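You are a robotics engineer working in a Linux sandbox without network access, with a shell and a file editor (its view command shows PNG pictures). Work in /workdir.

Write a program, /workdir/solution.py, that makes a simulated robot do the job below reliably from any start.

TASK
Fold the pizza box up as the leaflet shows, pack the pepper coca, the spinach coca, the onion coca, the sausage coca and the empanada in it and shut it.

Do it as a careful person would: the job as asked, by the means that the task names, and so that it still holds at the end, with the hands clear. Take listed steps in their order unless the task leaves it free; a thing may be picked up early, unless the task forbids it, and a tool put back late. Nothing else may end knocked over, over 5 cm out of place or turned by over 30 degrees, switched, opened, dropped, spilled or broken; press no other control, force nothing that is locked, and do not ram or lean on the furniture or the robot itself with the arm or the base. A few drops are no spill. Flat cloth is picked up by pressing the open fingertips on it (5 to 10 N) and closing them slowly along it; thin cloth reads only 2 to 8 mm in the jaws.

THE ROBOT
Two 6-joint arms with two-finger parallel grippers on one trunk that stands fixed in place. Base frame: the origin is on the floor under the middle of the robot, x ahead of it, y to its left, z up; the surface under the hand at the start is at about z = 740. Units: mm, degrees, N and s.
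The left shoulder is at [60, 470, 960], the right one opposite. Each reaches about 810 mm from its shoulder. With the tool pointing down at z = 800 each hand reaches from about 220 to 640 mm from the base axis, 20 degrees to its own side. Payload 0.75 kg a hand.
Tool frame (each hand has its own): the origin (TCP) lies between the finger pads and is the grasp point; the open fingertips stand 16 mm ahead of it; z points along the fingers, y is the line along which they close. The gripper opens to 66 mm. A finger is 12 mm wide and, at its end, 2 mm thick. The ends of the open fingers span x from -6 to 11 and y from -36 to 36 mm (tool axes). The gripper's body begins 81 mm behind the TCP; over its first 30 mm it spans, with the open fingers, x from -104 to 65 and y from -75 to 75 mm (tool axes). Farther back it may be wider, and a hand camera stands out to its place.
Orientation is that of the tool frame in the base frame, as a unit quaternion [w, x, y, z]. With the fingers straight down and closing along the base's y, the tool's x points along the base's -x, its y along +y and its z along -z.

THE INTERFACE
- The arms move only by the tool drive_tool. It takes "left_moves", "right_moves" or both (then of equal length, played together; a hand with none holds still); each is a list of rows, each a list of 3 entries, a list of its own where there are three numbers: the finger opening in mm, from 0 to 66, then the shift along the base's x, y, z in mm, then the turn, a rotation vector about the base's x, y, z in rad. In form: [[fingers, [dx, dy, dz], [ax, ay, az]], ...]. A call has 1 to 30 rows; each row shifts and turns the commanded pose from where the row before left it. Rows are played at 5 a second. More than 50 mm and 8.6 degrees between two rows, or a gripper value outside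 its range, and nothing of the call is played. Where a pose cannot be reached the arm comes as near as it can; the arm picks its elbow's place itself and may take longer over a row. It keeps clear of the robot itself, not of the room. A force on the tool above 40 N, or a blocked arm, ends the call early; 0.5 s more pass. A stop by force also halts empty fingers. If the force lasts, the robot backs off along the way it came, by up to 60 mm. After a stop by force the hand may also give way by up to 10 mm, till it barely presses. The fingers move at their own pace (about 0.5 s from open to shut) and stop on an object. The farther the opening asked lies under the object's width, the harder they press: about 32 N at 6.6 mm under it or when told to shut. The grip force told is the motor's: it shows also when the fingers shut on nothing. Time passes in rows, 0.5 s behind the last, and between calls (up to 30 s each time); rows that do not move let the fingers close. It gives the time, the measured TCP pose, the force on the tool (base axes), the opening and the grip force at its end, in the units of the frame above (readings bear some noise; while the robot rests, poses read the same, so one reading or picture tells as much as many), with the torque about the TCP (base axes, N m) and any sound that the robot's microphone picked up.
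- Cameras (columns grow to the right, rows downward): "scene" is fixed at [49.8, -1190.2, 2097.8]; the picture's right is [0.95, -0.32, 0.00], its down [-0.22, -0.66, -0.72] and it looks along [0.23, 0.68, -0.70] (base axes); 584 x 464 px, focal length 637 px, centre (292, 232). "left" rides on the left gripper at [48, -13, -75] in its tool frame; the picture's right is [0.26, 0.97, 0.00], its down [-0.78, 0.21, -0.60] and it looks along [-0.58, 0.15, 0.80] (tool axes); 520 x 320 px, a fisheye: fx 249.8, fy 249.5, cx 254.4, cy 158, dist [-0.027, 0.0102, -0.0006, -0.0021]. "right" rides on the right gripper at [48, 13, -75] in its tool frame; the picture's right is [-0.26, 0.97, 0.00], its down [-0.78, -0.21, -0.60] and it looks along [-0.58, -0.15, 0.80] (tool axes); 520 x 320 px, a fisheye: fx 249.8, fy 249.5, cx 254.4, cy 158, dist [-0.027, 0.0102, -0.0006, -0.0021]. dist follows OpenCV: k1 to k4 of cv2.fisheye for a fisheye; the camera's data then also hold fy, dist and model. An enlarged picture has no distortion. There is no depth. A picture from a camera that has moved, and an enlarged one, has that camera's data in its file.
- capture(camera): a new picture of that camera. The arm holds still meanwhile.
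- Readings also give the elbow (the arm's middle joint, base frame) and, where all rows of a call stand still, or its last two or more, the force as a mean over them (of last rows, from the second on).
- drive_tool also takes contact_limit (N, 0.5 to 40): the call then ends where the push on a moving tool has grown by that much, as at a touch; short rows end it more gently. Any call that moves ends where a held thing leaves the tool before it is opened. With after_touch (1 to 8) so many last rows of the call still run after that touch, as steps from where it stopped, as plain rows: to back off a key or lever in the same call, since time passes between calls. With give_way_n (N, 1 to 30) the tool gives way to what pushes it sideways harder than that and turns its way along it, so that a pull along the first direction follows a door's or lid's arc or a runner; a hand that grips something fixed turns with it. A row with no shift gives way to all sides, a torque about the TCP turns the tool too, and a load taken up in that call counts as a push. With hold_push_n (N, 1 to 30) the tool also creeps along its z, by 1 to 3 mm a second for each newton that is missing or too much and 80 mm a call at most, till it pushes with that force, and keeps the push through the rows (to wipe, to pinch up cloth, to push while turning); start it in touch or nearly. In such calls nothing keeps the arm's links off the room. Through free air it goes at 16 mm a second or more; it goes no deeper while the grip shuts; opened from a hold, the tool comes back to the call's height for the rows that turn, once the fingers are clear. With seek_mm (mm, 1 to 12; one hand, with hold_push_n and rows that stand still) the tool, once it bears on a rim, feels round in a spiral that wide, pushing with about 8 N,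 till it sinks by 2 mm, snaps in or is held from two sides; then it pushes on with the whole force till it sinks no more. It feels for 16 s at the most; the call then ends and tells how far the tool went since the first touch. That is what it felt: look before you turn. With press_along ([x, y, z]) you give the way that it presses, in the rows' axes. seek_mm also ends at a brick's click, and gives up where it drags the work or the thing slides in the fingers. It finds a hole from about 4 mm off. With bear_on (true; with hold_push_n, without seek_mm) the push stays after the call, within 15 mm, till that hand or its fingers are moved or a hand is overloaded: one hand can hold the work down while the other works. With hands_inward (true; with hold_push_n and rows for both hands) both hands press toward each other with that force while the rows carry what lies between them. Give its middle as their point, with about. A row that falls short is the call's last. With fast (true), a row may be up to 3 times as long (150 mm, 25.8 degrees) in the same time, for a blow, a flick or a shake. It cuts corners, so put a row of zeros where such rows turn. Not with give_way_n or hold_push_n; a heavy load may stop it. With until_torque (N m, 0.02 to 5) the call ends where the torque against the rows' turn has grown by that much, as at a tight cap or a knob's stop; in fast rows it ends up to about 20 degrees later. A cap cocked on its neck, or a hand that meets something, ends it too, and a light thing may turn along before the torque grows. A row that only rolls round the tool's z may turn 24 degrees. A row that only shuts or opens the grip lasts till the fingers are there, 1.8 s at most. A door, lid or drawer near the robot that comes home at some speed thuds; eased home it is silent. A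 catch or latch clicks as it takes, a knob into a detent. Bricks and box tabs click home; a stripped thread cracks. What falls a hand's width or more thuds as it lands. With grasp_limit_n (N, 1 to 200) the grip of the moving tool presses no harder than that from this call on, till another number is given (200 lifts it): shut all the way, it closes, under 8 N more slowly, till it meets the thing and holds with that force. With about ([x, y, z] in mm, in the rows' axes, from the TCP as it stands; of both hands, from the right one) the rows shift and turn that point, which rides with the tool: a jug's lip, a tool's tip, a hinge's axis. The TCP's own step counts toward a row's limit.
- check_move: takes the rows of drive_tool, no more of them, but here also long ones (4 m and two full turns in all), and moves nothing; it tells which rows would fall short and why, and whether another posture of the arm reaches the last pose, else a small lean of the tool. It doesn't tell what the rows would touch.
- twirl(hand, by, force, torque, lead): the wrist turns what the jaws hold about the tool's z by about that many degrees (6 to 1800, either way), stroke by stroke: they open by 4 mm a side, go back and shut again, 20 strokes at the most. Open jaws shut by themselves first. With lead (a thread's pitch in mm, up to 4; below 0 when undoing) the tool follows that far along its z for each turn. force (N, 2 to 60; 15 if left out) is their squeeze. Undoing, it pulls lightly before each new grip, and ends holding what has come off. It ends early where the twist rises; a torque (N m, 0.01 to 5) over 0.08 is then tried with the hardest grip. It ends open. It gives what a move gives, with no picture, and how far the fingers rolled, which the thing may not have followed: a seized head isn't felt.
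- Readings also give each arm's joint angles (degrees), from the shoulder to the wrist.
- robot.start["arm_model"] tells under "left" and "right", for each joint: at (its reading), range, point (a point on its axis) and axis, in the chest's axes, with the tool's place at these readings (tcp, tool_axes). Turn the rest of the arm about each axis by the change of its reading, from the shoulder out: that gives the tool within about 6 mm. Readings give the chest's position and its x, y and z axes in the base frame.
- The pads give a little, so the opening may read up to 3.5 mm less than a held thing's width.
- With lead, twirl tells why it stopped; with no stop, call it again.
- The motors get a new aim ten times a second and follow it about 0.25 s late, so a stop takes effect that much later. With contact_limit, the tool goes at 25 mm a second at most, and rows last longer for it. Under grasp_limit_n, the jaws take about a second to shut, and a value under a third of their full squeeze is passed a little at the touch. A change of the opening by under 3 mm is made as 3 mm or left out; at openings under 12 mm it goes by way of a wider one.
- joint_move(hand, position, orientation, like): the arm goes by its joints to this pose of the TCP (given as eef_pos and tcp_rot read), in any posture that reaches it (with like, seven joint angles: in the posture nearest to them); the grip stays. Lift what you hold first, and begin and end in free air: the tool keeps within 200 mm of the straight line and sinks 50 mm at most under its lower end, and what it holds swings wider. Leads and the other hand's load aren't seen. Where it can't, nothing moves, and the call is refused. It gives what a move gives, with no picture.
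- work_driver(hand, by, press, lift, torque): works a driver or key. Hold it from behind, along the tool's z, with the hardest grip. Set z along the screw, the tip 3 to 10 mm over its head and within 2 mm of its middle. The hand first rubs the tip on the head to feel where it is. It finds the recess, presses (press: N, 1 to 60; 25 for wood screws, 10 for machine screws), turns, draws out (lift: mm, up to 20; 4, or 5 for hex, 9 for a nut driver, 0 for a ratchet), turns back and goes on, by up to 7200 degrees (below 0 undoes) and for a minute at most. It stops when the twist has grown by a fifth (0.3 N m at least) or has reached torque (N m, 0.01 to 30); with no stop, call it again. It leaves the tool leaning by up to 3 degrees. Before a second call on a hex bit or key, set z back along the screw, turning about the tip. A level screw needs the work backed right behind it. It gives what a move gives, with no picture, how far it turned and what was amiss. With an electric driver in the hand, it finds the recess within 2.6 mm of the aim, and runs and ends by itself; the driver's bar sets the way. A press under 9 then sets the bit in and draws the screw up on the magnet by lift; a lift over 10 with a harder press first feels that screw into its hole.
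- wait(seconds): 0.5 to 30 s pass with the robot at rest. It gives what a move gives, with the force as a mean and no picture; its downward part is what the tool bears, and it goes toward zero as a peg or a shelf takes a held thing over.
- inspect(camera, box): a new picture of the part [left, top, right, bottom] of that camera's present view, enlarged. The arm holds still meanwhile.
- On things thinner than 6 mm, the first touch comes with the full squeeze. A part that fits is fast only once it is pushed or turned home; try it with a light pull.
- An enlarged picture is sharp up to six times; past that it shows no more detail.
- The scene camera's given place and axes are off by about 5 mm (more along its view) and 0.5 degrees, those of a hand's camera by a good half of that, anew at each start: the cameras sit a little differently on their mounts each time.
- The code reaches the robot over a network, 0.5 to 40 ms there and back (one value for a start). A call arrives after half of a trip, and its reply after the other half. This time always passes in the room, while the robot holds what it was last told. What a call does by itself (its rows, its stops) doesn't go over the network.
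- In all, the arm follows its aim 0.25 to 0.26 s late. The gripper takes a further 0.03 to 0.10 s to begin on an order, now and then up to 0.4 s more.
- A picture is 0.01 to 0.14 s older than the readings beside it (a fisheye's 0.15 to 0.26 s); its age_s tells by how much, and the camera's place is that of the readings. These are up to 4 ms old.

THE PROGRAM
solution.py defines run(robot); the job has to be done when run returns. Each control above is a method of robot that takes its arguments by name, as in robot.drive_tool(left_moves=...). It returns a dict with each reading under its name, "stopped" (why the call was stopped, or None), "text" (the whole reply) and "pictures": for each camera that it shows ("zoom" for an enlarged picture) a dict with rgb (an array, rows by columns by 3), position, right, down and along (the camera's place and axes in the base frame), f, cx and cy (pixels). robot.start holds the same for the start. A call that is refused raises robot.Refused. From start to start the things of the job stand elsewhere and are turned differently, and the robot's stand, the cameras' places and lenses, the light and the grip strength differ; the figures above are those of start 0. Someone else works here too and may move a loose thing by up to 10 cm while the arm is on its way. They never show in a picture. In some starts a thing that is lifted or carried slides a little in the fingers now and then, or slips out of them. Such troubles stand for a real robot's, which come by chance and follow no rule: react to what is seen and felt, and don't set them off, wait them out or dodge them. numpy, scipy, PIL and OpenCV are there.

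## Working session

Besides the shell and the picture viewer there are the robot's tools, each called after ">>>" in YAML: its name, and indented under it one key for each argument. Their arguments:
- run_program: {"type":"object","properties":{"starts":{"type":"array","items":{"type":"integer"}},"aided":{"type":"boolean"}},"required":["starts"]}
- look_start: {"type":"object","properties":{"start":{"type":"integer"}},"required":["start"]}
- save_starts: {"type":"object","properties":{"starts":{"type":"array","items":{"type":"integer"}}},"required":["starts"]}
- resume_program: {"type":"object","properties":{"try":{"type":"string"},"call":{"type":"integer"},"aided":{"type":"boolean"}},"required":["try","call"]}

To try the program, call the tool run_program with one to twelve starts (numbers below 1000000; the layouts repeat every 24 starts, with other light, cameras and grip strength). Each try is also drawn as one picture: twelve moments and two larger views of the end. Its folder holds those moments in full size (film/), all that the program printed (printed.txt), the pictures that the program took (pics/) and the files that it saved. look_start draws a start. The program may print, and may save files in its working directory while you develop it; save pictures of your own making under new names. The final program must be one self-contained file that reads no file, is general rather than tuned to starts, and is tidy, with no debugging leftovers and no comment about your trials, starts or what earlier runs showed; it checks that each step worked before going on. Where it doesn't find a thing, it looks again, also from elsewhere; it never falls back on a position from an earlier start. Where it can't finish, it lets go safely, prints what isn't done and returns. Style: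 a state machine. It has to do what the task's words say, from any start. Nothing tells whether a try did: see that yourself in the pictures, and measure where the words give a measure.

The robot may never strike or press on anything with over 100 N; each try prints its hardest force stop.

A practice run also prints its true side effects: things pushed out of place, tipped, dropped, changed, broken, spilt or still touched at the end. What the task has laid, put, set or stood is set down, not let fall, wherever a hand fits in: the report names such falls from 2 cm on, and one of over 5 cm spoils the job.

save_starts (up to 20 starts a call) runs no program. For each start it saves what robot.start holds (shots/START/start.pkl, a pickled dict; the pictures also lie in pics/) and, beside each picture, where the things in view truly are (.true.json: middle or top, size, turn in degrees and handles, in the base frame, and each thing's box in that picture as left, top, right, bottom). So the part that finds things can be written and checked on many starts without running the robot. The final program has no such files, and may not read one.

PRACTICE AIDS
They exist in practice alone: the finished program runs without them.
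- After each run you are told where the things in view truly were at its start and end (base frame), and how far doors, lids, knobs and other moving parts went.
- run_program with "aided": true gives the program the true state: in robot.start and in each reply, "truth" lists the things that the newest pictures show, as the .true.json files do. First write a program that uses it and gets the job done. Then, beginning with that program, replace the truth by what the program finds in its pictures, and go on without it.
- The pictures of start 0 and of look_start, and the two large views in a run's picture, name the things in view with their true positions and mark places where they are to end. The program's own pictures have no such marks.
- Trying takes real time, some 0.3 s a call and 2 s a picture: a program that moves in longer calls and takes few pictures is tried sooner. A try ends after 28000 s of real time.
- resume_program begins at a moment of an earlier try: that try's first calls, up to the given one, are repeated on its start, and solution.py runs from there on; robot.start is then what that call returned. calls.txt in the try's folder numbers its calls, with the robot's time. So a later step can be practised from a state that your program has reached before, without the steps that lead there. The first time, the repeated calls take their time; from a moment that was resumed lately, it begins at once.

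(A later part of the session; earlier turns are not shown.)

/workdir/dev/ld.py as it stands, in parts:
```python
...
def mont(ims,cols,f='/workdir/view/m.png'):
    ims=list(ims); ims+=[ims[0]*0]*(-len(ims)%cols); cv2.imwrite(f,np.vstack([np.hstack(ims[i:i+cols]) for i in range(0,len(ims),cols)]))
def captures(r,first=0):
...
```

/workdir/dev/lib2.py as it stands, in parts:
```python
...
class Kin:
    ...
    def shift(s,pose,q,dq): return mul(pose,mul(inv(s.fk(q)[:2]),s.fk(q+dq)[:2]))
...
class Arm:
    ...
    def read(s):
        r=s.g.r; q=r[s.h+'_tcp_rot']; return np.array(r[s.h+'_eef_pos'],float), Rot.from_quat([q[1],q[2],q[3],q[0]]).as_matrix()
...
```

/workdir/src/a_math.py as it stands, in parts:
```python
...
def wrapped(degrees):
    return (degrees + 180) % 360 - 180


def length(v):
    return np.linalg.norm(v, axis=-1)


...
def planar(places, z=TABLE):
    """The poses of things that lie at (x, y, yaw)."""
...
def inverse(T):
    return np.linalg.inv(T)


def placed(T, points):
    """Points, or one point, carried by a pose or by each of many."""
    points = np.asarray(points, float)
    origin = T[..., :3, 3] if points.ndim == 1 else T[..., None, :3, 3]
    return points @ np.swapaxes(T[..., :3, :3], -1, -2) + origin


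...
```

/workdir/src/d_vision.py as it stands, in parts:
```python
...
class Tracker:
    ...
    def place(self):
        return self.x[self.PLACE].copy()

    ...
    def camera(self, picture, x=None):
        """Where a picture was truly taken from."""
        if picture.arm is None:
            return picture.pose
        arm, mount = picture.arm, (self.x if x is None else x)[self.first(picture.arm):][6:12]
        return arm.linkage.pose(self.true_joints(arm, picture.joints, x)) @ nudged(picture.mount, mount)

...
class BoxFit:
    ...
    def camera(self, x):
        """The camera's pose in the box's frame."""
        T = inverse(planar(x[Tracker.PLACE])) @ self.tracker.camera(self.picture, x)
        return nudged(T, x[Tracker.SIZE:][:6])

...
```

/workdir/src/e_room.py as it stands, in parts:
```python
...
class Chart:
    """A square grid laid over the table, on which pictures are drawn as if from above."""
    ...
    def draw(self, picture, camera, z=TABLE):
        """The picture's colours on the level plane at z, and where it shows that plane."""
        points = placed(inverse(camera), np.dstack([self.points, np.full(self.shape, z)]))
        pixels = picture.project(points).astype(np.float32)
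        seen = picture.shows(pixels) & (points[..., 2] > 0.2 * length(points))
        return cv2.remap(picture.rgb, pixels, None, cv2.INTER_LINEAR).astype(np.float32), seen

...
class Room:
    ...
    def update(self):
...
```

```bash
cd /workdir; cat src/h_front.py src/i_lid.py; cat b.sh p.sh dev/shim.py
```

```text
# ---------------------------------------------------------------- the front

def ray(degrees):
    """The way in which a panel of the front points when it is bent so far in all."""
    return Z * sin(degrees) - Y * cos(degrees)


class Front(Skill):
    """Raise the front wall, roll the inner wall over it and squeeze the two together.

    The other hand first lifts the box, so that a finger gets under the card. Then it holds a side upright,
    which makes that side's ear a stop for the wall.
    """
    WIDTH, LIFT, SIDE_HELD = 60.0, 45.0, 92.0
    HINGE = np.array([0, -91.5, THICKNESS / 2])
    # the states that the front can be left in: each crease's angle and its doubt
    LOCKED = dict(zip(FRONT_CHAIN, ((90, 1), (80, 2), (100, 2))))
    SPRUNG = dict(zip(FRONT_CHAIN, ((50, 6), (45, 2.4), (45, 15))))
    RAISED = dict(zip(FRONT_CHAIN, ((36, 9), (3, 2), (3, 10))))
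    RAISING = ((12, 90), (25, 86), (40, 84), (55, 84), (70, 84), (85, 84))
    LEAVING = ((70, 84), (55, 84), (42, 84), (45, 125))
    # the wall's angle, the bend above it, and the push on the inner wall
    ROLLING = ((30, 0, 0), (45, 0, 0), (60, 0, 0), (75, 3, 0), (88, 8, 2), (90, 25, 3), (90, 42, 3), (90, 55, 4))
    # the bend above the wall, the tool's lean, the push, the squeeze, and how far along the inner wall
    CLOSING = ((70, 33, 3, 0, 40), (85, 25, 4, 0, 40), (100, 15, 4, 0, 40), (112, 8, 4, 0, 40), (124, 3, 4, 1, 40),
               (136, 0, 3, 2, 42), (148, 0, 3, 2, 44), (158, 0, 1, 3, 45))

    def __init__(self, rig, angles=None):
        super().__init__(rig, angles)
        self.wall = self.angles.get("front wall", 0)
        self.bend = self.angles.get("wall top", 0) + self.angles.get("inner wall", 0)
        self.helpers = [Grip(rig, (50, 25), angles=angles)]

    def ways(self):
        for u, flip in product((0, -25, 25), (1, -1)):
            yield abs(u) / 60, u, flip

    def setup(self, u, flip):
        self.hinge, self.flip = self.HINGE + X * u, flip

    def finger_at(self, offset, tipped, width, finger):
        """The pose with the fingertip nearer the lid (1) or the other one (-1) at an offset from the wall's crease."""
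        return tip_at(self.hinge + offset, attitude(lean(Y, tipped), Y * self.flip), finger * self.flip * width / 2)

    def under(self, offset):
        return self.finger_at(offset, 35, self.WIDTH, -1)

    @staticmethod
    def on_inner_wall(wall, bend, along):
        return WALL * ray(wall) + 6.5 * ray(wall + min(0.6 * bend, 90)) + along * ray(wall + bend) + 2 * ray(wall + bend - 90)

    def rolling(self, wall, bend, push):
        width = np.interp(wall + bend, (30, 75), (30, self.WIDTH))
        return self.finger_at(self.on_inner_wall(wall, bend, 40), 36, width, 1), width, -push * ray(wall + bend - 90)

    def closing(self, bend, tipped, push, squeeze, along):
        offset = self.on_inner_wall(90, bend, along)
        width = (offset[1] + THICKNESS / 2) / cos(tipped)
        return self.finger_at(offset, tipped, width, 1), width - squeeze, 2 * Y * (push > 1) - push * Z

    def outline(self):
        raising = [self.under(-120 * Y + 2.5 * Z), self.under(84 * ray(85)), self.under(125 * ray(45))]
        rolling = [self.rolling(*self.ROLLING[k])[0] for k in (0, 4, 7)] + [self.closing(*row)[0] for row in self.CLOSING[1::3]]
        return raising + rolling if self.wall < 22 else rolling

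    def run(self):
        (holder,) = self.helpers
        if self.wall < 22:
            self.raise_wall(holder)
        else:
            holder.take()
            self.hold_upright(holder)
        self.roll()
        self.squeeze()
        self.arm.glide(RELAX, Step(width=50), STILL, STILL, Step(shifted(self.arm.aim, 80 * Z)))
        holder.let_go()

    def hold_upright(self, holder):
        holder.arm.move(self.step(holder.at()), Step(force=-8 * Z), self.step(holder.at(self.SIDE_HELD), None, -14 * Z), pace=12)

    def raise_wall(self, holder):
        arm = self.arm
        holder.take()
        self.sight(self.under(-125 * Y + 70 * Z))
        self.hover(self.under(-120 * Y + 12.5 * Z))
        arm.move(self.step(self.under(-118 * Y + 2.5 * Z)), pace=6)
        self.tracker.assume_angles({**self.RAISED, "front wall": (20, 20)})
        self.tracker.loosen(3, 1.5, SIDES + FRONT_EARS, 3)
        holder.arm.move(self.step(shifted(holder.at(), self.LIFT * Z)), STILL, pace=12)
        arm.move(self.step(self.under(-93 * Y + 2.5 * Z)), STILL, pace=8)
        self.hold_upright(holder)
        arm.move(*(self.step(self.under(reach * ray(angle))) for angle, reach in self.RAISING + self.LEAVING), pace=12)
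        self.tracker.assume_angles(self.RAISED)
        self.sight(shifted(self.rolling(30, 0, 0)[0], 60 * Z - 35 * Y), 40)
        self.wall = self.rig.angles["front wall"]
        if self.wall < 22:
            raise Stopped("the front wall has not come up")

    def roll(self):
        arm = self.arm
        rows = [self.rolling(*row) for row in self.ROLLING if row[1] > self.bend or self.bend < 15 and row[0] > self.wall]
        rows += [self.closing(*row) for row in self.CLOSING if row[0] > self.bend + 10]
        first, width, _ = self.rolling(self.wall, self.bend, 0)
        off, beyond = 9 * ray(self.wall + self.bend - 90), 28 * ray(self.wall + self.bend) * (self.wall + self.bend < 100)
        self.fly(shifted(first, off + beyond + 40 * Z), width)
        self.hover(shifted(first, off + beyond))
        self.tracker.expect_either(self.LOCKED, self.SPRUNG, self.RAISED)
        arm.move(self.step(shifted(first, off)), self.step(first), *(self.step(*row) for row in rows), STILL, pace=12, late=True,
                 grasp_limit_n=200)

    def squeeze(self):
        """Scrape the tabs along the base into their slots, with the outer finger set on the wall anew each time."""
        arm = self.arm
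        for push, lift in ((0, 0), (0, 0), (-4, 0), (-4, 3), (-8, 3), (-8, 6), (-12, 6)):
            T = self.finger_at(8.5 * Z - THICKNESS / 2 * Y, 0, arm.width, -1)
            arm.move(self.step(T, 0, push * Y + lift * Z), STILL, STILL, pace=5)
            if arm.width < 11:
                break
        arm.move(self.step(force=-3 * Z), STILL, STILL, self.step(force=-9 * Z), STILL, STILL, grasp_limit_n=5)


class PressTop(Skill):
    """Press the rolled front down, which drives its tabs home."""
    WIDTH = 0.0

    def ways(self):
        for heading, tipped in product(range(0, 360, 30), (8, 20)):
            yield tipped / 40, heading, tipped

    def setup(self, heading, tipped):
        self.pressing = tip_at(np.array([0, -87.5, 55]), leaning(turn(Z, heading)[:, 0], tipped), x=7.0)

    def outline(self):
        return [self.pressing]

    def run(self):
        self.sight(shifted(self.pressing, 70 * Z), 40)
        self.hover(shifted(self.pressing, 8 * Z), 0)
        self.arm.move(self.step(self.pressing), Step(force=-12 * Z), STILL, Step(force=-22 * Z), STILL, pace=4)
        self.tracker.loosen(2, 1)
        self.tracker.expect_either(Front.LOCKED, Front.SPRUNG)
        self.lift_off()


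# ---------------------------------------------------------------- the lid

class RaiseLid(Skill):
    """Bend the back wall up by lifting the lid at a wing, while the other hand holds the base down."""
    WIDTH, GOAL, SECONDS = 30.0, 60.0, 30

    def __init__(self, rig, angles=None):
        super().__init__(rig, angles)
        self.start = self.angles.get("back wall", 0)
        self.helpers = [Hold(rig, grid((0, -40, 40), (15, -10, 40)), angles=angles)]

    def ways(self):
        for name, flip, tipped in product(WINGS, (1, -1), (0, -15, 15)):
            yield abs(tipped) / 50, name, flip, tipped

    def setup(self, name, flip, tipped):
        self.name, self.flip, self.tipped = name, flip, tipped

    def at(self, angle):
        """The hand stays about upright while the wing turns between its fingers."""
        wing, bent = PANELS[self.name], self.angles[self.name]
        spot = placed(panel_poses({"back wall": angle, self.name: bent})[self.name], wing.crease + 25 * wing.out + 10 * Y)
        R = panel_poses({"back wall": 0.1 * angle, self.name: bent})[self.name][:3, :3]
        return tip_at(spot, R @ attitude(Y * sin(self.tipped) - wing.out * cos(self.tipped), Z * self.flip))

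    def outline(self):
        return [self.at(angle) for angle in np.linspace(self.start, self.GOAL, 4)]

    def run(self):
        rig, arm, (holder,) = self.rig, self.arm, self.helpers
        holder.take()
        self.sight(backed(self.at(self.start), 75), 40)
        self.angles = rig.angles
        self.hover(backed(self.at(self.start), 30), self.WIDTH)
        arm.move(self.step(self.at(self.start)), pace=10)
        arm.move(Step(width=0), STILL, grasp_limit_n=200)
        rest = springback(self.GOAL) - 3
        self.tracker.loosen(3, 1.5, [self.name], 3)
        self.tracker.assume_angle("back wall", rest, 9)
        self.tracker.assume_angle("lid", 0, 4)
        arm.move(*(self.step(self.at(angle)) for angle in np.linspace(self.start, self.GOAL, 13)[1:]), STILL)
        rig.wait(self.SECONDS)
        arm.move(*(self.step(self.at(angle)) for angle in np.linspace(self.GOAL, rest, 8)[1:]))
        arm.glide(Step(width=40), STILL, self.step(backed(self.at(rest), 80)), pace=30)
        holder.lift_off()


class Brace(Skill):
    """Hold the box by pressing on the top of its front, from ahead of it so that the lid can come down."""
    WIDTH = 45.0

    def ways(self):
        return [(0, 45), (0.1, 50), (0.2, 40)]

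    def setup(self, tipped):
        self.pressing = tip_at(np.array([0, -89, 54]), leaning(Y, tipped), x=7.7)

    def outline(self):
        return [self.pressing]

    def take(self):
        self.sight(shifted(self.pressing, 70 * Z))
        self.hover(shifted(self.pressing, 8 * Z))
        self.arm.move(self.step(self.pressing), Step(force=-8 * Z), pace=4)
        self.arm.holding = True


class Tuck(Skill):
    """Bend the flap in with the pad of one finger and lead it down behind the front, then press the lid shut."""
    BERTH = 10
    # the lid's angle and the flap's
    PATH = ((70, 66), (70, 72), (71, 78), (71, 84), (72, 90), (72, 95), (72, 100), (72, 104), (75, 104), (78, 104), (80, 103))

    def ways(self):
        for flip, tipped in product((1, -1), (12, 18)):
            yield tipped / 40, flip, tipped

    def setup(self, flip, tipped):
        self.flip, self.rotation = flip, attitude(lean(Y, tipped), Y * flip)

    def front_finger_at(self, point):
        return tip_at(point, self.rotation, -self.flip * OPEN / 2)

    def at(self, lid, flap, off=0.0):
        T = panel_poses({"back wall": 89, "lid": lid, FLAP: flap})[FLAP]
        return self.front_finger_at(placed(T, PANELS[FLAP].crease + 23 * Y - (THICKNESS / 2 + off) * Z))

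    def on_lid(self):
        return self.front_finger_at(np.array([0, -66, 54]))

    def outline(self):
        return [self.at(62, 60, 30), self.at(*self.PATH[-1]), self.on_lid()]

    def taken_by(self, main, box):
        return main.arm.cloud([box @ main.backstop], main.WIDTH)

    def take(self):
        """Come over from the front's top and take the lid's spring on the flap."""
        arm, lid, flap = self.arm, self.rig.angles["lid"], self.rig.angles[FLAP]
        here, ahead = inverse(self.rig.box) @ arm.aim, shifted(self.at(lid, flap, 30), 20 * Z)
        arm.glide(RELAX, self.step(shifted(here, 15 * Z - 10 * Y)), self.step(shifted(here, 25 * Z - 55 * Y)),
                  self.step(pose(ahead[:3, 3] - 85 * Y, here[:3, :3]), OPEN), pace=30)
        arm.glide(*arm.route(self.rig.box @ shifted(ahead, -30 * Y)), pace=30)
        self.rig.look(arm)
        lid, self.rest = self.rig.angles["lid"], self.rig.angles[FLAP]
        self.hover(self.at(lid, self.rest, 18))
        arm.move(self.step(self.at(lid, self.rest)), self.step(self.at(max(lid + 4, 66), self.rest + 5), None, -Z), pace=5)

    def run(self):
        rig, arm = self.rig, self.arm
        pushes = [0.08 * max(flap - self.rest, 0) for _, flap in self.PATH]
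        for row, push in zip(self.PATH, pushes):
            rig.move({arm: [self.step(self.at(*row), None, push * Y - 2 * Z)], arm.other: [self.step(force=-push * Y)]}, 5)
        here = inverse(rig.box) @ arm.aim
        rig.move({arm: [RELAX, self.step(shifted(here, 5 * Z - 15 * Y)), self.step(shifted(here, 60 * Z - 15 * Y))],
                  arm.other: [RELAX]}, 10)
        arm.glide(self.step(shifted(self.on_lid(), 55 * Z)), pace=30)
        arm.move(self.step(self.on_lid(), None, -3 * Z), Step(force=-10 * Z), pace=6)
        rig.wait(30)
        self.lift_off()


class Shut(Skill):
    """Swing the lid over with one hand, which then backs the box while the other one tucks the flap in."""
    WIDTH, HANDED_OVER = 45.0, 58.0

    def __init__(self, rig, angles=None):
        super().__init__(rig, angles)
        self.wall, self.lid = self.angles.get("back wall", 0), self.angles.get("lid", 0)
        self.helpers = [Brace(rig, angles), Tuck(rig, angles)]

    def ways(self):
        return [(0, 55), (0.1, 60), (0.2, 65), (0.2, 50)]

    def setup(self, tipped):
        self.rotation = leaning(-Y, tipped)
        self.backstop = tip_at(np.array([0, 94, 42]), self.rotation, x=-2.6)

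    def at(self, wall, lid, along, off=0.0):
        T = panel_poses({"back wall": wall, "lid": lid})["lid"]
        return tip_at(placed(T, PANELS["lid"].crease + along * Y - (THICKNESS / 2 + off) * Z), self.rotation)

    def path(self):
        """The poses and pushes that first raise the back wall and then bend the lid over."""
        first = np.interp(self.wall + self.lid, (40, 90), (160, 80))
        rows = [(self.at(wall, self.lid, min(first, np.interp(wall, (35, 50, 62, 76, 90), (160, 150, 130, 100, 80)))), -1.5 * Y)
                for wall in np.linspace(self.wall, 90, 8)]
        return rows + [(self.at(90, lid, 80 + lid / 5), -1.5 * Y - (lid > 40) * Z)
                       for lid in np.linspace(self.lid, self.HANDED_OVER, 7)[1:]]

    def approach(self):
        return self.at(self.wall, self.lid, np.interp(self.wall + self.lid, (40, 90), (160, 80)), 30)

    def outline(self):
        return [shifted(self.approach(), 50 * Y)] + [T for T, _ in self.path()[1::3]] + [self.backstop]

    def run(self):
        rig, arm, (brace, tuck) = self.rig, self.arm, self.helpers
        brace.take()
        self.fly(shifted(self.approach(), 90 * Y + 20 * Z))
        self.hover(self.approach())
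        for name, angle in (("back wall", 60), ("lid", 30)):
            self.tracker.assume_angle(name, angle, 25)
        arm.move(*(self.step(T, None, push) for T, push in self.path()), STILL, pace=15)
        self.tracker.loosen(2, 0.7, [FLAP], 3)
        self.tracker.assume_angle("back wall", 90, 1)
        self.tracker.assume_angle("lid", self.HANDED_OVER + 6, 5)
        tuck.take()
        here = inverse(rig.box) @ arm.aim
        arm.glide(RELAX, self.step(shifted(here, 30 * Z + 10 * Y)), self.step(shifted(self.backstop, 70 * Z + 40 * Y)),
                  self.step(shifted(self.backstop, 25 * Y)), pace=30)
        self.hover(shifted(self.backstop, 6 * Y))
        arm.move(self.step(self.backstop), pace=3)
        self.tracker.loosen(5, 2)
        self.tracker.expect_either({"back wall": (88, 2), "lid": (93, 2), FLAP: (85, 2)},
                                   {"back wall": (60, 12), "lid": (55, 14), FLAP: (62, 10)})
        tuck.run()
        arm.glide(self.step(shifted(self.backstop, 40 * Y + 30 * Z)))
cd /workdir; cat src/*.py dev/shim.py > solution.py; for l in "$@"; do echo "$l" >> solution.py; done; python3 -m py_compile solution.py
R=$(ls -d /workdir/runs/* | tail -${2:-1}); for r in $R; do echo "# $(basename $r)"; sed 's/  */ /g;s/\[ /[/g' $r/say.txt | cut -c1-170 | tail -${1:-60}; done


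# ======== development shim
import pickle as _pk, sys as _sys, time as _time, traceback as _tb, copy as _copy
np.set_printoptions(precision=1, suppress=True, linewidth=200)
_LOG = []; _MARKS = {}; _LOOKS = []; _TXT = []; _G = {'n': 0, 'T': {}, 'fresh': set()}
RESUME = None; UNTIL = None; PATCH = None; _T0 = _time.time()
def _short(n): return ''.join(w[0] for w in n.split()).upper().replace('LW', 'W') if n != 'lid' else 'L'
def _where():
    f = _sys._getframe(2); out = []
    while f:
        n = f.f_code.co_name
        if n[0] not in '_<' and n not in ('move', 'glide', 'run', 'step'): out.append(f'{n}:{f.f_lineno}' if not out else n)
        if n == 'run': break
        f = f.f_back
    return '<'.join(out[:3])
def say(*a): _TXT.append(f"{_G['n']} " + ' '.join(map(str, a)))
def _truth():
    T = _G['T']; b = T.get('pizza box')
    return (np.r_[b['centre'][:2], b['yaw'], b['tilt']] if b else None), {n: t['now'] for n, t in T.items() if 'now' in t}, set(_G['fresh'])
class _Robot:
    def __init__(s, r): s.r = r; s.start = r.start; s.Refused = r.Refused; s._note(r.start)
    def _note(s, r):
        tr = r.get('truth') or []
        for t in tr: _G['T'][t['name'].replace('pizza box ', '')] = t
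        _G['fresh'] = {t['name'].replace('pizza box ', '') for t in tr}
    def __getattr__(s, name):
        def _call(**kw):
            w = _where(); _G['n'] += 1; t0 = _time.time(); r = getattr(s.r, name)(**kw); dt = _time.time() - t0; s._note(r); rig = _G['job'].rig
            if r.get('stopped'): say('STOP', w, re.sub('stopped in|the force on the tool passed its limit| hand', '', r['stopped'])[:34])
            if r.get('heard'): say('HEARD', w, r['heard'])
            for k in r:
                if ' hand out' in k: say('SHORT', w, k[:5], str(r[k])[-60:])
            _LOG.append(dict(n=_G['n'], dt=dt, what=name, where=w, r={k: v for k, v in r.items() if k not in ('pictures', 'truth', 'text')}, truth=_truth(), x=rig.tracker.x.copy(),
                             foods={n: t for n, t in _G['T'].items() if n in _G['fresh'] and ('coca' in n or n == 'empanada')}))
            return r
        return _call
_move = Rig.move
def _move2(s, ways, *a, **k):
    try: return _move(s, ways, *a, **k)
    finally: _LOG[-1]['drive'] = {a.name: tuple(a.drive) for a in ways}
Rig.move = _move2
_fit = Tracker.fit_box
def _fit2(s, p):
    x0, P0, g0 = s.x.copy(), s.P.copy(), s.guesses; t = _time.process_time(); ok = _fit(s, p)
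    if p.arm: _LOOKS.append(dict(n=p.n, arm=p.arm.name, joints=p.joints, mount=p.mount, clear=np.packbits(p.clear), x0=x0, P0=P0, g0=g0, x=s.x.copy(), sd=np.sqrt(np.diag(s.P)), ok=ok, truth=_truth(), t=_time.process_time() - t, where=_where()))
    if not ok: say('NOFIT', p.n, _where())
    return ok
Tracker.fit_box = _fit2
_pinit = Picture.__init__
def _pinit2(s, *a, **k): _pinit(s, *a, **k); s.n = _G['n']
Picture.__init__ = _pinit2
def _state(job):
    rig = job.rig
    return _copy.deepcopy(dict(x=rig.tracker.x, P=rig.tracker.P, guesses=rig.tracker.guesses, arms=[(tuple(a.drive), a.bias) for a in rig.arms], room=rig.room.__dict__, T=_G['T'],
        job={k: v for k, v in job.__dict__.items() if k not in ('rig', 'tracker') and not callable(v)}, reply={k: v for k, v in rig.reply.items() if k not in ('pictures',)}))
_step = Job.step
def _step2(s, state):
    _MARKS[_G['n']] = (state, _state(s))
    if UNTIL and UNTIL(s, state): return None
    try: nxt = _step(s, state)
    except Stopped as e: 'stopped in' in str(e) or say('EXC', str(e)[:40]); raise
    b, A, fresh = _truth(); E = s.rig.angles; D = s.tracker.doubts; old = _G.get('E', {}); _G['E'] = E
    txt = ' '.join(f"{_short(n)}={E[n]:.0f}" + (f"~{D[n]:.0f}" if D[n] > 2 else '') + (f"({A[n]:.0f})" if n in A and abs(A[n] - E[n]) > 1.5 else '') for n in E
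                   if abs(E[n] - old.get(n, 0)) > 1.5 or n in fresh and abs(A[n] - E[n]) > 3)
    err = '' if b is None or abs(wrapped(s.tracker.place - b[:3])).max() < 3 else f' err{wrapped(s.tracker.place - b[:3]).round().astype(int)}'
    say(f"{state}>{nxt}", *s.tracker.place.round().astype(int), txt + err)
    return nxt
Job.step = _step2
def run(robot):
    t0 = _time.time(); r = _Robot(robot); job = _G['job'] = Job(r); state = 'survey'
    try:
        if robot.start.get('time', 0) > 0.5:
            _MARKS.update({k: v for k, v in _pk.load(open(f'/workdir/runs/{RESUME[0]}/marks.pkl', 'rb')).items() if k <= RESUME[1]}); state, m = _MARKS[RESUME[1]]; m = _copy.deepcopy(m); _G['n'] = RESUME[1]
            rig = job.rig; rig.tracker.x, rig.tracker.P, rig.tracker.guesses, rig.reply = m['x'], m['P'], m.get('guesses', ()), m['reply']; rig.room.__dict__.update(m['room']); job.__dict__.update(m['job']); _G['T'] = {**m['T'], **_G['T']}; _G['E'] = rig.angles
            for a, (d, b) in zip(rig.arms, m['arms']): a.drive, a.bias = Drive(*d), b
            if len(RESUME) > 2: state = RESUME[2]
        if PATCH: PATCH(job)
        job.run(state)
    except Exception: say('CRASH', ' '.join(f'{f.name}:{f.lineno}' for f in _tb.extract_tb(_sys.exc_info()[2])[-3:]), repr(_sys.exc_info()[1])[:200])
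    say(f'end {_time.strftime("%H:%M")} real {_time.time() - t0:.0f}s cpu {_time.process_time():.0f}s sim {job.rig.reply["time"]:.0f}s')
    _pk.dump((_LOG, _LOOKS), open('log.pkl', 'wb')); _pk.dump(_MARKS, open('marks.pkl', 'wb')); open('say.txt', 'w').write('\n'.join(_TXT) + '\n'); print(' ' * 1700)
```

```bash
cd /workdir; cat src/d_vision.py; cat dev/ld.py dev/t_food.py
```

```text
# ---------------------------------------------------------------- seeing the box

def sample(image, pixels):
    return ndimage.map_coordinates(image, [pixels[..., 1], pixels[..., 0]], order=1, mode="nearest")


def parabola_peak(profiles, index):
    """The fraction by which each profile's peak lies beside its highest sample."""
    a, b, c = (profiles[np.arange(len(index)), index + k] for k in (-1, 0, 1))
    return np.clip(0.5 * (a - c) / np.minimum(a - 2 * b + c, -1e-6), -1, 1)


class Picture:
    """A picture with its lens, and a mask of where it shows the room and not the robot."""

    def __init__(self, data, arm=None):
        self.rgb, self.arm = np.asarray(data["rgb"]), arm
        self.lens = {key: data.get(key) for key in ("f", "fy", "cx", "cy", "dist")}
        self.fisheye = data.get("model") == "fisheye"
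        left, _, right = np.linalg.svd(np.c_[data["right"], data["down"], data["along"]])
        self.pose = pose(data["position"], left @ right)
        if arm:
            self.joints, self.mount = arm.read_joints(), inverse(arm.read_pose()) @ self.pose
        self.pixel = 1 / data["f"]
        self.clear = np.zeros(self.rgb.shape[:2], np.uint8)
        self.clear[3:-3, 3:-3] = 1
        if self.fisheye:
            rows, columns = np.indices(self.clear.shape)
            self.clear[np.hypot(columns - data["cx"], rows - data["cy"]) > 245] = 0
        smooth = cv2.GaussianBlur(self.rgb.astype(np.float32), (0, 0), 0.6)
        self.white = np.maximum(smooth[..., 2] - 0.45 * smooth[..., 0], 0)
        self.scale = cv2.dilate(self.white, np.ones((7, 7), np.uint8)) + 0.3 * np.percentile(self.white, 95) + 3

    def project(self, points):
        """The pixels of points given in the camera's frame."""
        lens = self.lens
        if self.fisheye:
            radius = length(points[..., :2]) + 1e-9
            angle = np.minimum(np.arctan2(radius, points[..., 2]), 1.4)
            gain = angle * np.polyval([*lens["dist"][::-1], 1], angle ** 2) / radius
        else:
            gain = 1 / np.maximum(points[..., 2], 1e-3)
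        focal = [lens["f"], lens["fy"] or lens["f"]]
        return points[..., :2] * gain[..., None] * focal + [lens["cx"] - 0.5, lens["cy"] - 0.5]

    def cells(self, pixels):
        """The nearest row and column, held within the picture."""
        columns, rows = np.moveaxis(np.clip(np.rint(pixels), 0, np.array(self.clear.shape[::-1]) - 1).astype(int), -1, 0)
        return rows, columns

    def shows(self, pixels):
        return self.clear[self.cells(pixels)] > 0

    def hide(self, camera, parts):
        for part in parts:
            points = placed(inverse(camera), part)
            points = points[points[:, 2] > 0.2 * length(points)]
            if len(points) > 2:
                hull = cv2.convexHull(np.rint(self.project(points)).astype(np.int32))
                cv2.fillConvexPoly(self.clear, hull, 0)
                cv2.polylines(self.clear, [hull], True, 0, 5)

    def edge_maps(self, slack):
        """For twelve directions, how surely the white ends that way within some pixels."""
        gx, gy = (cv2.Sobel(self.white, cv2.CV_32F, *order) / (4 * self.scale) for order in ((1, 0), (0, 1)))
        strength = np.clip((np.hypot(gx, gy) - 0.08) / 0.17, 0, 1) * self.clear
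        way = bearing(-gy, -gx)
        disc = cv2.getStructuringElement(cv2.MORPH_ELLIPSE, (2 * slack - 1,) * 2)
        return np.array([cv2.GaussianBlur(cv2.dilate(strength * (abs(wrapped(way - 30 * k)) < 27), disc), (0, 0), slack / 2)
                         for k in range(12)])

    def find_edges(self, rays, across, reach):
        """How many pixels beside each ray the white ends, and whether it does so clearly."""
        steps = np.arange(-reach - 1.5, reach + 1.6, 0.5)
        pixels = self.project(rays[:, None] + across[:, None] * (steps * self.pixel)[:, None])
        white = sample(self.white, pixels)
        drop = (white[:, :-4] - white[:, 4:]) / sample(self.scale, pixels[:, 2:-2])
        steps, inner = steps[2:-2], drop[:, 1:-1]
        peaks = (inner >= drop[:, :-2]) & (inner > drop[:, 2:]) & (inner > 0.13) & self.shows(pixels[:, 3:-3])
        best = (peaks * np.minimum(inner, 0.35) / (1 + (steps[1:-1] / reach) ** 2 * 2)).argmax(1)
        return steps[best + 1] + 0.5 * parabola_peak(drop, best + 1), peaks.any(1)


def finger_lines(width):
    """Points on the fingertips' outlines, the way along each line, and a point inside that finger."""
    a, b = np.array([7.7, width / 2, FINGERTIP]), np.array([-2.6, width / 2, FINGERTIP])
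    lines = ((a + Y, np.array([0.2, 0.46, -1]) * 18, 8), (a, b - a, 6), (b, np.array([-0.32, 0.09, -1]) * 25, 8))
    one = np.array([(start + way * share, unit(way), (2.5, width / 2 + 2, 6))
                    for start, way, count in lines for share in np.linspace(0.2, 0.85, count)])
    return np.moveaxis(np.r_[one, one * [1, -1, 1]], 1, 0)


class Tracker:
    """A Kalman filter over each arm's joint offsets, camera mount and joint gains, the box's place and its creases."""
    PER_ARM = 18
    PLACE, ANGLES = slice(36, 39), slice(39, 39 + len(CREASES))
    SIZE = ANGLES.stop
    PICTURE_DOUBT = np.r_[[0.4] * 3, [0.1] * 3, [0.4] * len(CREASES)]

    def __init__(self):
        self.x, self.guesses = np.zeros(self.SIZE), ()
        arm = [1.2, 1, 1, 2.5, 2, 1.5] + [3] * 3 + [0.3] * 3 + [0.006, 0.012, 0.012, 0.004, 0.006, 0.002]
        self.P = np.diag(np.array(arm * 2 + [300, 300, 90] + [0.2] * len(CREASES)) ** 2)

    def first(self, arm):
        return 0 if arm.name == "left" else self.PER_ARM

    def true_joints(self, arm, read, x=None):
        own = (self.x if x is None else x)[self.first(arm):]
        return read + own[:6] + own[12:18] * (read - arm.usual_joints)

    def motor_joints(self, arm, true):
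        own = self.x[self.first(arm):]
        return arm.usual_joints + (true - own[:6] - arm.usual_joints) / (1 + own[12:18])

    @property
    def place(self):
        return self.x[self.PLACE].copy()

    @property
    def angles(self):
        return dict(zip(CREASES, self.x[self.ANGLES]))

    @property
    def doubts(self):
        return dict(zip(CREASES, np.sqrt(np.diag(self.P))[self.ANGLES]))

    @property
    def place_doubt(self):
        return np.sqrt(np.diag(self.P))[self.PLACE]

    def knows(self, creases, within):
        return not self.guesses and self.place_doubt[2] < 1.2 and all(self.doubts[name] < within for name in creases)

    def assume(self, index, value, doubt):
        self.P[index, :] = self.P[:, index] = 0
        self.x[index], self.P[index, index] = value, doubt ** 2

    def assume_place(self, place, mm, degrees):
        for index, value, doubt in zip(np.r_[self.PLACE], place, (mm, mm, degrees)):
            self.assume(index, value, doubt)

    def assume_angle(self, crease, angle, doubt):
        self.assume(self.ANGLES.start + CREASES.index(crease), angle, doubt)

    def loosen(self, mm, degrees, creases=(), by=0.0):
        """The box may have moved by about so much, and some of its creases too."""
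        doubt = np.r_[np.zeros(self.PLACE.start), mm, mm, degrees, [by * (name in creases) for name in CREASES]]
        self.P += np.diag(doubt ** 2)

    def camera(self, picture, x=None):
        """Where a picture was truly taken from."""
        if picture.arm is None:
            return picture.pose
        arm, mount = picture.arm, (self.x if x is None else x)[self.first(picture.arm):][6:12]
        return arm.linkage.pose(self.true_joints(arm, picture.joints, x)) @ nudged(picture.mount, mount)

    def fit_fingers(self, picture):
        """Find where the camera sits on the hand from the outlines of the fingertips."""
        arm = picture.arm
        span = slice(self.first(arm) + 6, self.first(arm) + 12)
        mount = nudged(picture.mount, self.x[span])
        spread = self.P[span, span] + np.diag([0.25] * 3 + [0.06] * 3) ** 2
        points, along, inside = finger_lines(arm.width)
        image = cv2.GaussianBlur(picture.rgb.astype(np.float32).max(2), (0, 0), 0.7)

        def outline(change):
            at, ahead, within = picture.project(placed(inverse(nudged(mount, change)), [points, points + along, inside]))
            normal = unit((ahead - at)[:, ::-1] * [1, -1])
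            return at, normal * np.sign(((at - within) * normal).sum(1))[:, None]

        change = np.zeros(6)
        if spread[0, 0] > 2:
            slides, logarithm, tries = grid(range(-26, 27), range(-26, 27))[:, None], np.log(image + 10), []
            for depth in np.arange(-7.5, 8, 2.5):
                at, normal = outline(np.r_[mount[:3, 2] * depth, 0, 0, 0])
                rise = sample(logarithm, at + slides + normal * 1.5) - sample(logarithm, at + slides - normal * 1.5)
                score = np.clip(rise, -0.5, 0.6).sum(1)
                tries.append((score.max(), *(-slides[score.argmax(), 0] * (105 - depth) * picture.pixel), depth))
            change[:3] = mount[:3, :3] @ max(tries)[1:]
        for reach in (4, 3, 2, 2):
            at, normal = outline(change)
            steps = np.arange(-reach - 1, reach + 1.1, 0.5)
            profile = sample(image, at[:, None] + normal[:, None] * steps[:, None])
            rise = profile[:, 2:] - profile[:, :-2]
            best = rise[:, 1:-1].argmax(1) + 1
            error, clear = steps[best + 1] + 0.5 * parabola_peak(rise, best), rise[np.arange(len(at)), best] > 10
            J = np.stack([((outline(change + 0.1 * e)[0] - at) * normal).sum(1) / 0.1 for e in np.eye(6)], 1)
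            weight = clear / (1 + (3 * error / reach) ** 2) ** 2 / 0.6 ** 2
            information = J.T @ (J * weight[:, None]) + inverse(spread)
            change += np.linalg.solve(information, J.T @ (weight * error) - inverse(spread) @ change)
        if (clear & (abs(error) < 1)).sum() > 24:
            gain = self.P[:, span] @ inverse(spread)
            self.x = self.x + gain @ change
            self.P = self.P - gain @ (spread - inverse(information)) @ gain.T

    def assume_angles(self, guess):
        for crease, (angle, doubt) in guess.items():
            self.assume_angle(crease, angle, doubt)

    def expect_either(self, *guesses):
        """Some creases are in one of several states, each given as angles with their doubts."""
        self.guesses = guesses
        self.assume_angles(guesses[0])

    def fit_box(self, picture):
        """Match the box's model to a picture. Tells whether the picture agrees with it."""
        fits = []
        for guess in self.guesses or [{}]:
            self.assume_angles(guess)
            fits.append(BoxFit(self, picture))
            fits[-1].run()
        fits.sort(key=lambda fit: -fit.score)
        fit = fits[0]
        if fit.matched < min(max(0.5 * fit.expected, 40), max(0.8 * fit.expected, 20)):
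            return fit.expected < 25
        if len(fits) == 1 or fit.score > fits[1].score + 12:
            self.x, self.P, self.guesses = fit.x[:self.SIZE], inverse(fit.information)[:self.SIZE, :self.SIZE], ()
        return True


class BoxFit:
    """One picture's match: a coarse search for the place and for doubtful creases, then a fine fit of all."""

    def __init__(self, tracker, picture):
        self.tracker, self.picture = tracker, picture
        self.prior = np.r_[tracker.x, np.zeros(len(tracker.PICTURE_DOUBT))]
        self.x = self.prior.copy()
        self.spread = np.diag(np.r_[np.zeros(tracker.SIZE), tracker.PICTURE_DOUBT ** 2])
        self.spread[:tracker.SIZE, :tracker.SIZE] = tracker.P
        self.information = inverse(self.spread)
        self.open = np.array([doubt > 2.5 for doubt in tracker.doubts.values()])
        self.matched = self.expected = 0

    def run(self):
        wrist = self.tracker.first(self.picture.arm) + 3
        self.search_place()
        self.refine((4, 3) if self.spread[wrist, wrist] < 0.3 else (12, 12, 9, 6, 4, 3))
        self.search_angles()
        self.refine((4, 3, 2, 2))

    @property
    def score(self):
        return self.matched - (self.expected - self.matched)

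    def camera(self, x):
        """The camera's pose in the box's frame."""
        T = inverse(planar(x[Tracker.PLACE])) @ self.tracker.camera(self.picture, x)
        return nudged(T, x[Tracker.SIZE:][:6])

    def angles(self):
        return dict(zip(CREASES, self.x[Tracker.ANGLES] + self.x[Tracker.SIZE + 6:]))

    def sensitivity(self):
        """How the camera's pose and the creases change with the state."""
        G, here, first = np.zeros((6 + len(CREASES), len(self.x))), self.camera(self.x), self.tracker.first(self.picture.arm)
        for k in np.r_[first:first + Tracker.PER_ARM, Tracker.PLACE]:
            G[:6, k] = difference(self.camera(self.x + 1e-3 * np.eye(len(self.x))[k]), here) / 1e-3
        G[6:, Tracker.ANGLES], G[:, Tracker.SIZE:] = np.eye(len(CREASES)), np.eye(len(G))
        return G

    def settled(self):
        """The samples that hang on no crease whose angle is still open."""
        return ~SOLID.turns_with[:, self.open].any(1)[SOLID.panels]

    def support(self, maps, camera, points, across):
        """How well the picture bears out each edge point, seen from a camera or from each of many."""
        view = inverse(camera)
        at = self.picture.project(placed(view, points))
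        way = self.picture.project(placed(view, points + across)) - at
        heading = np.rint(bearing(way[..., 1], way[..., 0]) / 30).astype(int) % 12
        return (maps[(heading, *self.picture.cells(at))] - 0.3) * self.picture.shows(at)

    def search_place(self):
        camera = self.camera(self.x)
        G = self.sensitivity()[:6]
        doubt = np.sqrt(np.diag(G @ self.spread @ G.T))
        mm, degrees = self.tracker.place_doubt[:2].max() + doubt[3:5].max() * camera[2, 3] / 57, doubt[5]
        points, across, _ = SOLID.edges(self.angles(), camera[:3, 3], self.picture.pixel, self.settled())
        if len(points) < 20:
            return
        pick = np.linspace(0, len(points) - 1, min(len(points), 160)).astype(int)
        best = np.zeros(3)
        reach = np.clip(3 * np.array([mm, mm, degrees]), [4, 4, 1.5], [110, 110, 24])
        for _ in range(2):
            slack = int(np.clip(reach[0] / 9 / (camera[2, 3] * self.picture.pixel), 2, 8))
            moves = best + grid(*(np.linspace(-r, r, n) for r, n in zip(reach, (17, 17, 11))))
            score = self.support(self.picture.edge_maps(slack), inverse(planar(moves, 0)) @ camera, points[pick], across[pick])
            best = moves[(score.sum(1) - 0.5 * ((moves / [mm + 1, mm + 1, degrees + 0.5]) ** 2).sum(1)).argmax()]
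            reach = reach / 4
            if slack == 2:
                break
        self.x[Tracker.PLACE] += np.r_[(planar(self.x[Tracker.PLACE])[:2, :2] @ best[:2]), best[2]]

    def search_angles(self):
        maps, camera = self.picture.edge_maps(2), self.camera(self.x)
        for k in np.flatnonzero(self.open):
            name, index = CREASES[k], Tracker.ANGLES.start + k
            self.open[k] = False
            among = SOLID.turns_with[SOLID.panels, k] & self.settled()
            doubt = np.sqrt(self.spread[index, index])
            reach = max(3 * doubt, 24)
            tries = np.arange(-reach, reach + 1, 0.7 if name in ("back wall", "lid") else 1.5)
            tries = tries[abs(self.prior[index] + tries - 60) < 130]
            scores = np.array([self.support(maps, camera, *SOLID.edges(
                {**self.angles(), name: self.prior[index] + off}, camera[:3, 3], self.picture.pixel, among)[:2]).sum()
                for off in tries])
            ranks = scores - np.minimum(0.5 * (tries / doubt) ** 2, 5)
            best = ranks.argmax()
            rivals = ranks[abs(tries - tries[best]) > 12]
            if among.any() and scores[best] > 2 and ranks[best] > rivals.max(initial=-9) + 1:
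                self.x[index] = self.prior[index] + tries[best]
            else:
                self.open[k] = True

    def refine(self, reaches):
        for reach in reaches:
            camera, angles, picture = self.camera(self.x), self.angles(), self.picture
            points, across, index = SOLID.edges(angles, camera[:3, 3], picture.pixel, self.settled())
            keep = picture.shows(picture.project(placed(inverse(camera), points)))
            points, across, index = points[keep], across[keep], index[keep]
            sight = points - camera[:3, 3]
            span = length(sight) * picture.pixel
            error, found = picture.find_edges(unit(sight) @ camera[:3, :3], across @ camera[:3, :3], reach)
            hinges, axes = SOLID.crease_axes(angles)
            lever = (np.cross(axes, points[:, None] - hinges) * across[:, None]).sum(2) * SOLID.turns_with[SOLID.panels[index]]
            J = np.c_[-across, -np.radians(np.cross(sight, across)), np.radians(lever)] / span[:, None] @ self.sensitivity()
            doubt = 0.5 ** 2 + (SOLID.doubt[index] / span) ** 2
            change, slack = np.zeros(len(self.x)), inverse(self.spread)
            for scale in (reach / 2, reach / 3):
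                weight = found / (1 + (error - J @ change) ** 2 / (scale ** 2 + doubt)) ** 2 / doubt / max(4, scale ** 2)
                self.information = J.T @ (J * weight[:, None]) + slack
                change = np.linalg.solve(self.information, J.T @ (weight * error) - slack @ (self.x - self.prior))
            self.x += change
            self.matched, self.expected = (found & ((error - J @ change) ** 2 < 1 + doubt)).sum(), len(points)
import pickle,glob,json,sys,time
exec(''.join(open(f).read() for f in sorted(glob.glob('/workdir/src/*.py'))))
np.set_printoptions(precision=1,suppress=True,linewidth=200)
def rdir(r): return sorted(glob.glob(f'/workdir/runs/{r}*'))[-1] if not r.startswith('/') else r
def load(r): return pickle.load(open(rdir(r)+'/log.pkl','rb'))
def fake_rig(reply):
    class R: start=reply
    return Rig(R)
def short(n): return ''.join(w[0] for w in n.split()).upper().replace('LW','W') if n!='lid' else 'L'
def picfiles(r): return sorted(glob.glob(rdir(r)+'/pics/*.png'))
def picdata(f):
    d=json.load(open(f[:-4]+'.json')); d=d.get('camera',d) if isinstance(d.get('camera'),dict) else d; d['rgb']=cv2.imread(f)[...,::-1].copy(); return d
def pictures(r):
    "all looks of a run as (record, Picture); also the pictures that were not fitted, by file"
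    L,K=load(r); rig=fake_rig(pickle.load(open('/workdir/shots/0/start.pkl','rb'))); out=[]
    F=[(f,np.array(json.load(open(f[:-4]+'.json'))['position'])) for f in picfiles(r)]
    for k in K:
        arm=rig.arms[k['arm']=='right']; pos=(arm.linkage.pose(k['joints'])@k['mount'])[:3,3]
        c=[f for f,p in F if length(p-pos)<.06 and k['arm'] in f[-10:]]
        if not c: continue
        f=min(c,key=lambda f:abs(int(f.split('/')[-1].split('_')[0])-k['n']*1.2)); p=Picture(picdata(f),arm); p.joints,p.mount=k['joints'],k['mount']; p.clear=np.unpackbits(k['clear']).reshape(p.clear.shape); p.file=f; out.append((k,p))
    return out
def overlay(p,tr,scale=1):
    im=p.rgb[...,::-1].copy(); im[p.clear==0]//=2; cam=inverse(planar(tr.place))@tr.camera(p); im=cv2.resize(im,None,fx=scale,fy=scale,interpolation=cv2.INTER_CUBIC)
    pts,ac,ix=SOLID.edges(tr.angles,cam[:3,3],p.pixel); px=p.project(placed(inverse(cam),pts)); e,f=p.find_edges(unit(pts-cam[:3,3])@cam[:3,:3],ac@cam[:3,:3],2)
    for q,ok,s in zip(px,f&(abs(e)<1.1),p.shows(px)):
        if s: cv2.circle(im,tuple(np.rint(((q+.5)*scale-.5)*16).astype(int)),12,(0,255,0) if ok else (0,0,255),-1,cv2.LINE_AA,4)
    return im
def tracker_at(x,P=None):
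    t=Tracker(); t.x=x.copy()
    if P is not None: t.P=P.copy()
    return t
def mont(ims,cols,f='/workdir/view/m.png'):
    ims=list(ims); ims+=[ims[0]*0]*(-len(ims)%cols); cv2.imwrite(f,np.vstack([np.hstack(ims[i:i+cols]) for i in range(0,len(ims),cols)]))
def captures(r,first=0):
    "(log entry, Picture, camera, rig) for each capture of a run"
    L,K=load(r); rig=fake_rig(pickle.load(open('/workdir/shots/0/start.pkl','rb'))); F=[f for f in picfiles(r) if not f.split('/')[-1].startswith('000')]
    C=[l for l in L if l['what']=='capture']; F=F[-len(C):]; i=0; foods={}
    for l in L:
        if 'left_eef_pos' in l['r']: rig.reply=l['r']
        if l['what']!='capture': continue
        f=F[i]; i+=1
        if l['n']<first: continue
        rig.tracker.x=l['x'].copy(); arm=rig.arms['right' in f[-10:]]; p=Picture(picdata(f),arm); p.file=f; cam=rig.tracker.camera(p)
        p.hide(cam,hand_parts(arm.pose,arm.width)[:2]); yield l,p,cam,rig
exec(open('/workdir/dev/ld.py').read())
ims=[]; names=('pepper coca','spinach coca','onion coca','sausage coca','empanada')
for s in (1,3,8,14,17,22):
    for i,(l,p,cam,rig) in enumerate(captures(f'/workdir/runs/083_start{s}',27)):
        if i%2==0: continue
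        t=l['foods'][names[i//2]]; T=planar([*t['centre'][:2],t['yaw']],764)
        rgb,seen=Chart((-40,-35),(80,70),.5).draw(p,inverse(T)@cam,0); im=np.uint8(rgb[...,::-1]); ch=np.log(rgb.max(2)-rgb.min(2)+15); g=np.uint8(np.clip((ch-3.6)*190,0,255))
        both=np.hstack([im,np.dstack([g]*3)])
        for dx in (0,140):
            for a,b in ((24,24),(116,24),(24,136),(116,136)): cv2.circle(both,(a+dx,b),1,(255,0,0),-1)
        ims.append(both)
mont(ims,5)
```

```bash
cd /workdir; cat > dev/food1.py <<'EOF'
FOOD_SIZE, CRUST = (56.0, 46.0), 14.0
def outline_fit(picture, camera, frame, reach, cell):
    chart = Chart((-reach, -reach), (2 * reach + cell,) * 2, cell)
    rgb, seen = chart.draw(picture, inverse(frame) @ camera, 0)
    chroma, sides = cv2.GaussianBlur(np.log(np.ptp(rgb, axis=2) + 15), (0, 0), 0.8), []
    for axis in (0, 1):
        rise = np.tanh(np.gradient(chroma, axis=axis) / GAIN) * seen
        line = ndimage.uniform_filter1d(rise, int((FOOD_SIZE[1 - axis] - CORNER) / cell) | 1, 1 - axis)
        sides += [way * ndimage.shift(line, np.eye(2)[axis] * way * FOOD_SIZE[axis] / 2 / cell, order=1) for way in (1, -1)]
    return chart.points.reshape(-1, 2), ((np.min(sides, 0) + np.mean(sides, 0)) / 2).ravel()
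GAIN, CORNER = 0.07, 14
def coarse(picture, camera, around, z, least=0.3):
    rough = []
    for yaw in range(0, 180, 6):
        frame = planar([*around[:2], yaw], z)
        spots, scores = outline_fit(picture, camera, frame, 190, 2)
        rough += [(score, *placed(frame, [*spot, 0])[:2], yaw) for spot, score in zip(spots[scores > least], scores[scores > least])]
    out = []
    for score, *place in sorted(rough, reverse=True):
        if all(length(np.subtract(place, o[1])[:2]) > 38 for o in out):
            out.append((score, np.array(place)))
    return out
def fine(picture, camera, place, z, rises=range(-16, 9, 2)):
    found = []
    for rise, twist in product(rises, np.arange(-4.5, 5, 1.5)):
        middle = camera[:2, 3] + (place[:2] - camera[:2, 3]) * (1 - rise / (camera[2, 3] - z))
        frame = planar([*middle, place[2] + twist], z + rise)
        spots, scores = outline_fit(picture, camera, frame, 36, 1)
        found.append((scores.max(), *placed(frame, [*spots[scores.argmax()], 0]), place[2] + twist))
    found = np.array(found); w = np.exp((found[:, 0] - found[:, 0].max()) / 0.03)
    return found[:, 0].max(), (found[:, 1:] * w[:, None]).sum(0) / w.sum()
EOF
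cat > dev/t_food2.py <<'EOF'
exec(open('/workdir/dev/ld.py').read()); exec(open('/workdir/dev/food1.py').read())
names=('pepper coca','spinach coca','onion coca','sausage coca','empanada'); rows=[]; false=[]; t0=time.time()
for s in (1,3,8,14,17,22):
    allf={}
    C=[(l,p,cam) for l,p,cam,rig in captures(f'/workdir/runs/083_start{s}',27)]
    for l,p,cam in C: allf.update(l['foods'])
    for i,(l,p,cam) in enumerate(C):
        t=allf[names[i//2]]; D=coarse(p,cam,t['centre'],764,0.15); hit=False
        for sc,pl in D:
            n=min(allf,key=lambda n:length(allf[n]['centre'][:2]-pl[:2])); d=pl[:2]-allf[n]['centre'][:2]; dy=wrapped(2*(pl[2]-allf[n]['yaw']))/2
            if length(d)>20 or abs(dy)>20: false.append((round(sc,2),s,i,round(length(d)),round(dy))); continue
            if n==names[i//2]:
                f,e=fine(p,cam,pl,764); hit=True; rows.append((s,i//2,i%2,sc,f,*(e[:3]-[*t['centre'][:2],764]),wrapped(2*(e[3]-t['yaw']))/2))
        if not hit: print('miss',s,i)
rows=np.array(rows); np.set_printoptions(precision=2); print(time.time()-t0)
print('false',sorted(false)[::-1][:8])
for k in range(5):
    for h in (0,1):
        r=rows[(rows[:,1]==k)&(rows[:,2]==h)]; print(names[k][:6],h,'min',r[:,3:5].min(0),'z',r[:,7].round(),'yaw',r[:,8].round())
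EOF
python3 dev/t_food2.py
```

```text
miss 1 5
miss 3 7
miss 8 0
miss 8 2
miss 14 5
miss 22 0
miss 22 1
miss 22 6
39.69496941566467
false [(np.float32(0.76), 22, 9, 18, -89), (np.float32(0.63), 22, 0, 30, -74), (np.float32(0.6), 3, 7, 30, -90), (np.float32(0.58), 1, 3, 25, 83), (np.float32(0.56), 22, 6, 21, -5), (np.float32(0.56), 22, 1, 24, -86), (np.float32(0.55), 22, 3, 2, -86), (np.float32(0.55), 1, 5, 25, 89)]
pepper 0 min [0.72 0.72] z [-2. -3. -3. -2.] yaw [-2. -1.  1.  1.]
pepper 1 min [0.62 0.81] z [-2.  1. -1.  2.  1.] yaw [-0. -0. -1. -0. -1.]
spinac 0 min [0.5 0.5] z [-0. -2.  2. -1.  0.] yaw [-1. -1. -0.  2.  0.]
spinac 1 min [0.42 0.76] z [ 2.  1. -0.  5.  1.  2.] yaw [-0. -0. -0.  1.  0.  2.]
onion  0 min [0.4  0.33] z [ 0. -1.  4.  3. -2. -0.] yaw [ -1.  -2.  -6. -10.   2.  -0.]
onion  1 min [0.29 0.32] z [ 1. -0.  1. -2.] yaw [-2. -0. -1.  6.]
sausag 0 min [0.34 0.34] z [-2. -3. -1. -4. -5.] yaw [-3.  0. -0. -0. -1.]
sausag 1 min [0.53 0.82] z [ 1.  2. -1.  0. -0.] yaw [-1.  0.  1. -0.  1.]
empana 0 min [0.31 0.27] z [-6. -7. -5. -5. -7. -5.] yaw [ 9.  1.  6. -0. -0. -6.]
empana 1 min [0.81 0.87] z [-4. -4. -2. -4. -4. -4.] yaw [-1. -1.  0.  0. -0.  2.]
```

```bash
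cd /workdir; cat > dev/t_food3.py <<'EOF'
exec(open('/workdir/dev/ld.py').read())
names=('pepper coca','spinach coca','onion coca','sausage coca','empanada'); ims=[]
for s,I in ((1,(5,)),(3,(7,)),(8,(0,)),(14,(5,)),(22,(0,9))):
    C=[(l,p,cam) for l,p,cam,rig in captures(f'/workdir/runs/083_start{s}',27)]
    for i in I:
        l,p,cam=C[i]; t=l['foods'][names[i//2]]; T=planar([*t['centre'][:2],t['yaw']],764)
        rgb,seen=Chart((-70,-110),(140,220),1).draw(p,inverse(T)@cam,0); im=np.uint8(rgb[...,::-1]); im[~seen]//=2
        ch=np.log(np.ptp(rgb,axis=2)+15); g=np.uint8(np.clip((ch-3.4)*150,0,255)); sat=np.uint8(np.clip(np.log((rgb.max(2)+8)/(rgb.min(2)+8))*170,0,255))
        ims.append(cv2.resize(np.vstack([im,np.dstack([g]*3),np.dstack([sat]*3)]),None,fx=1.1,fy=1.1))
mont(ims,6)
EOF
python3 dev/t_food3.py
```

```text
(no output)
```

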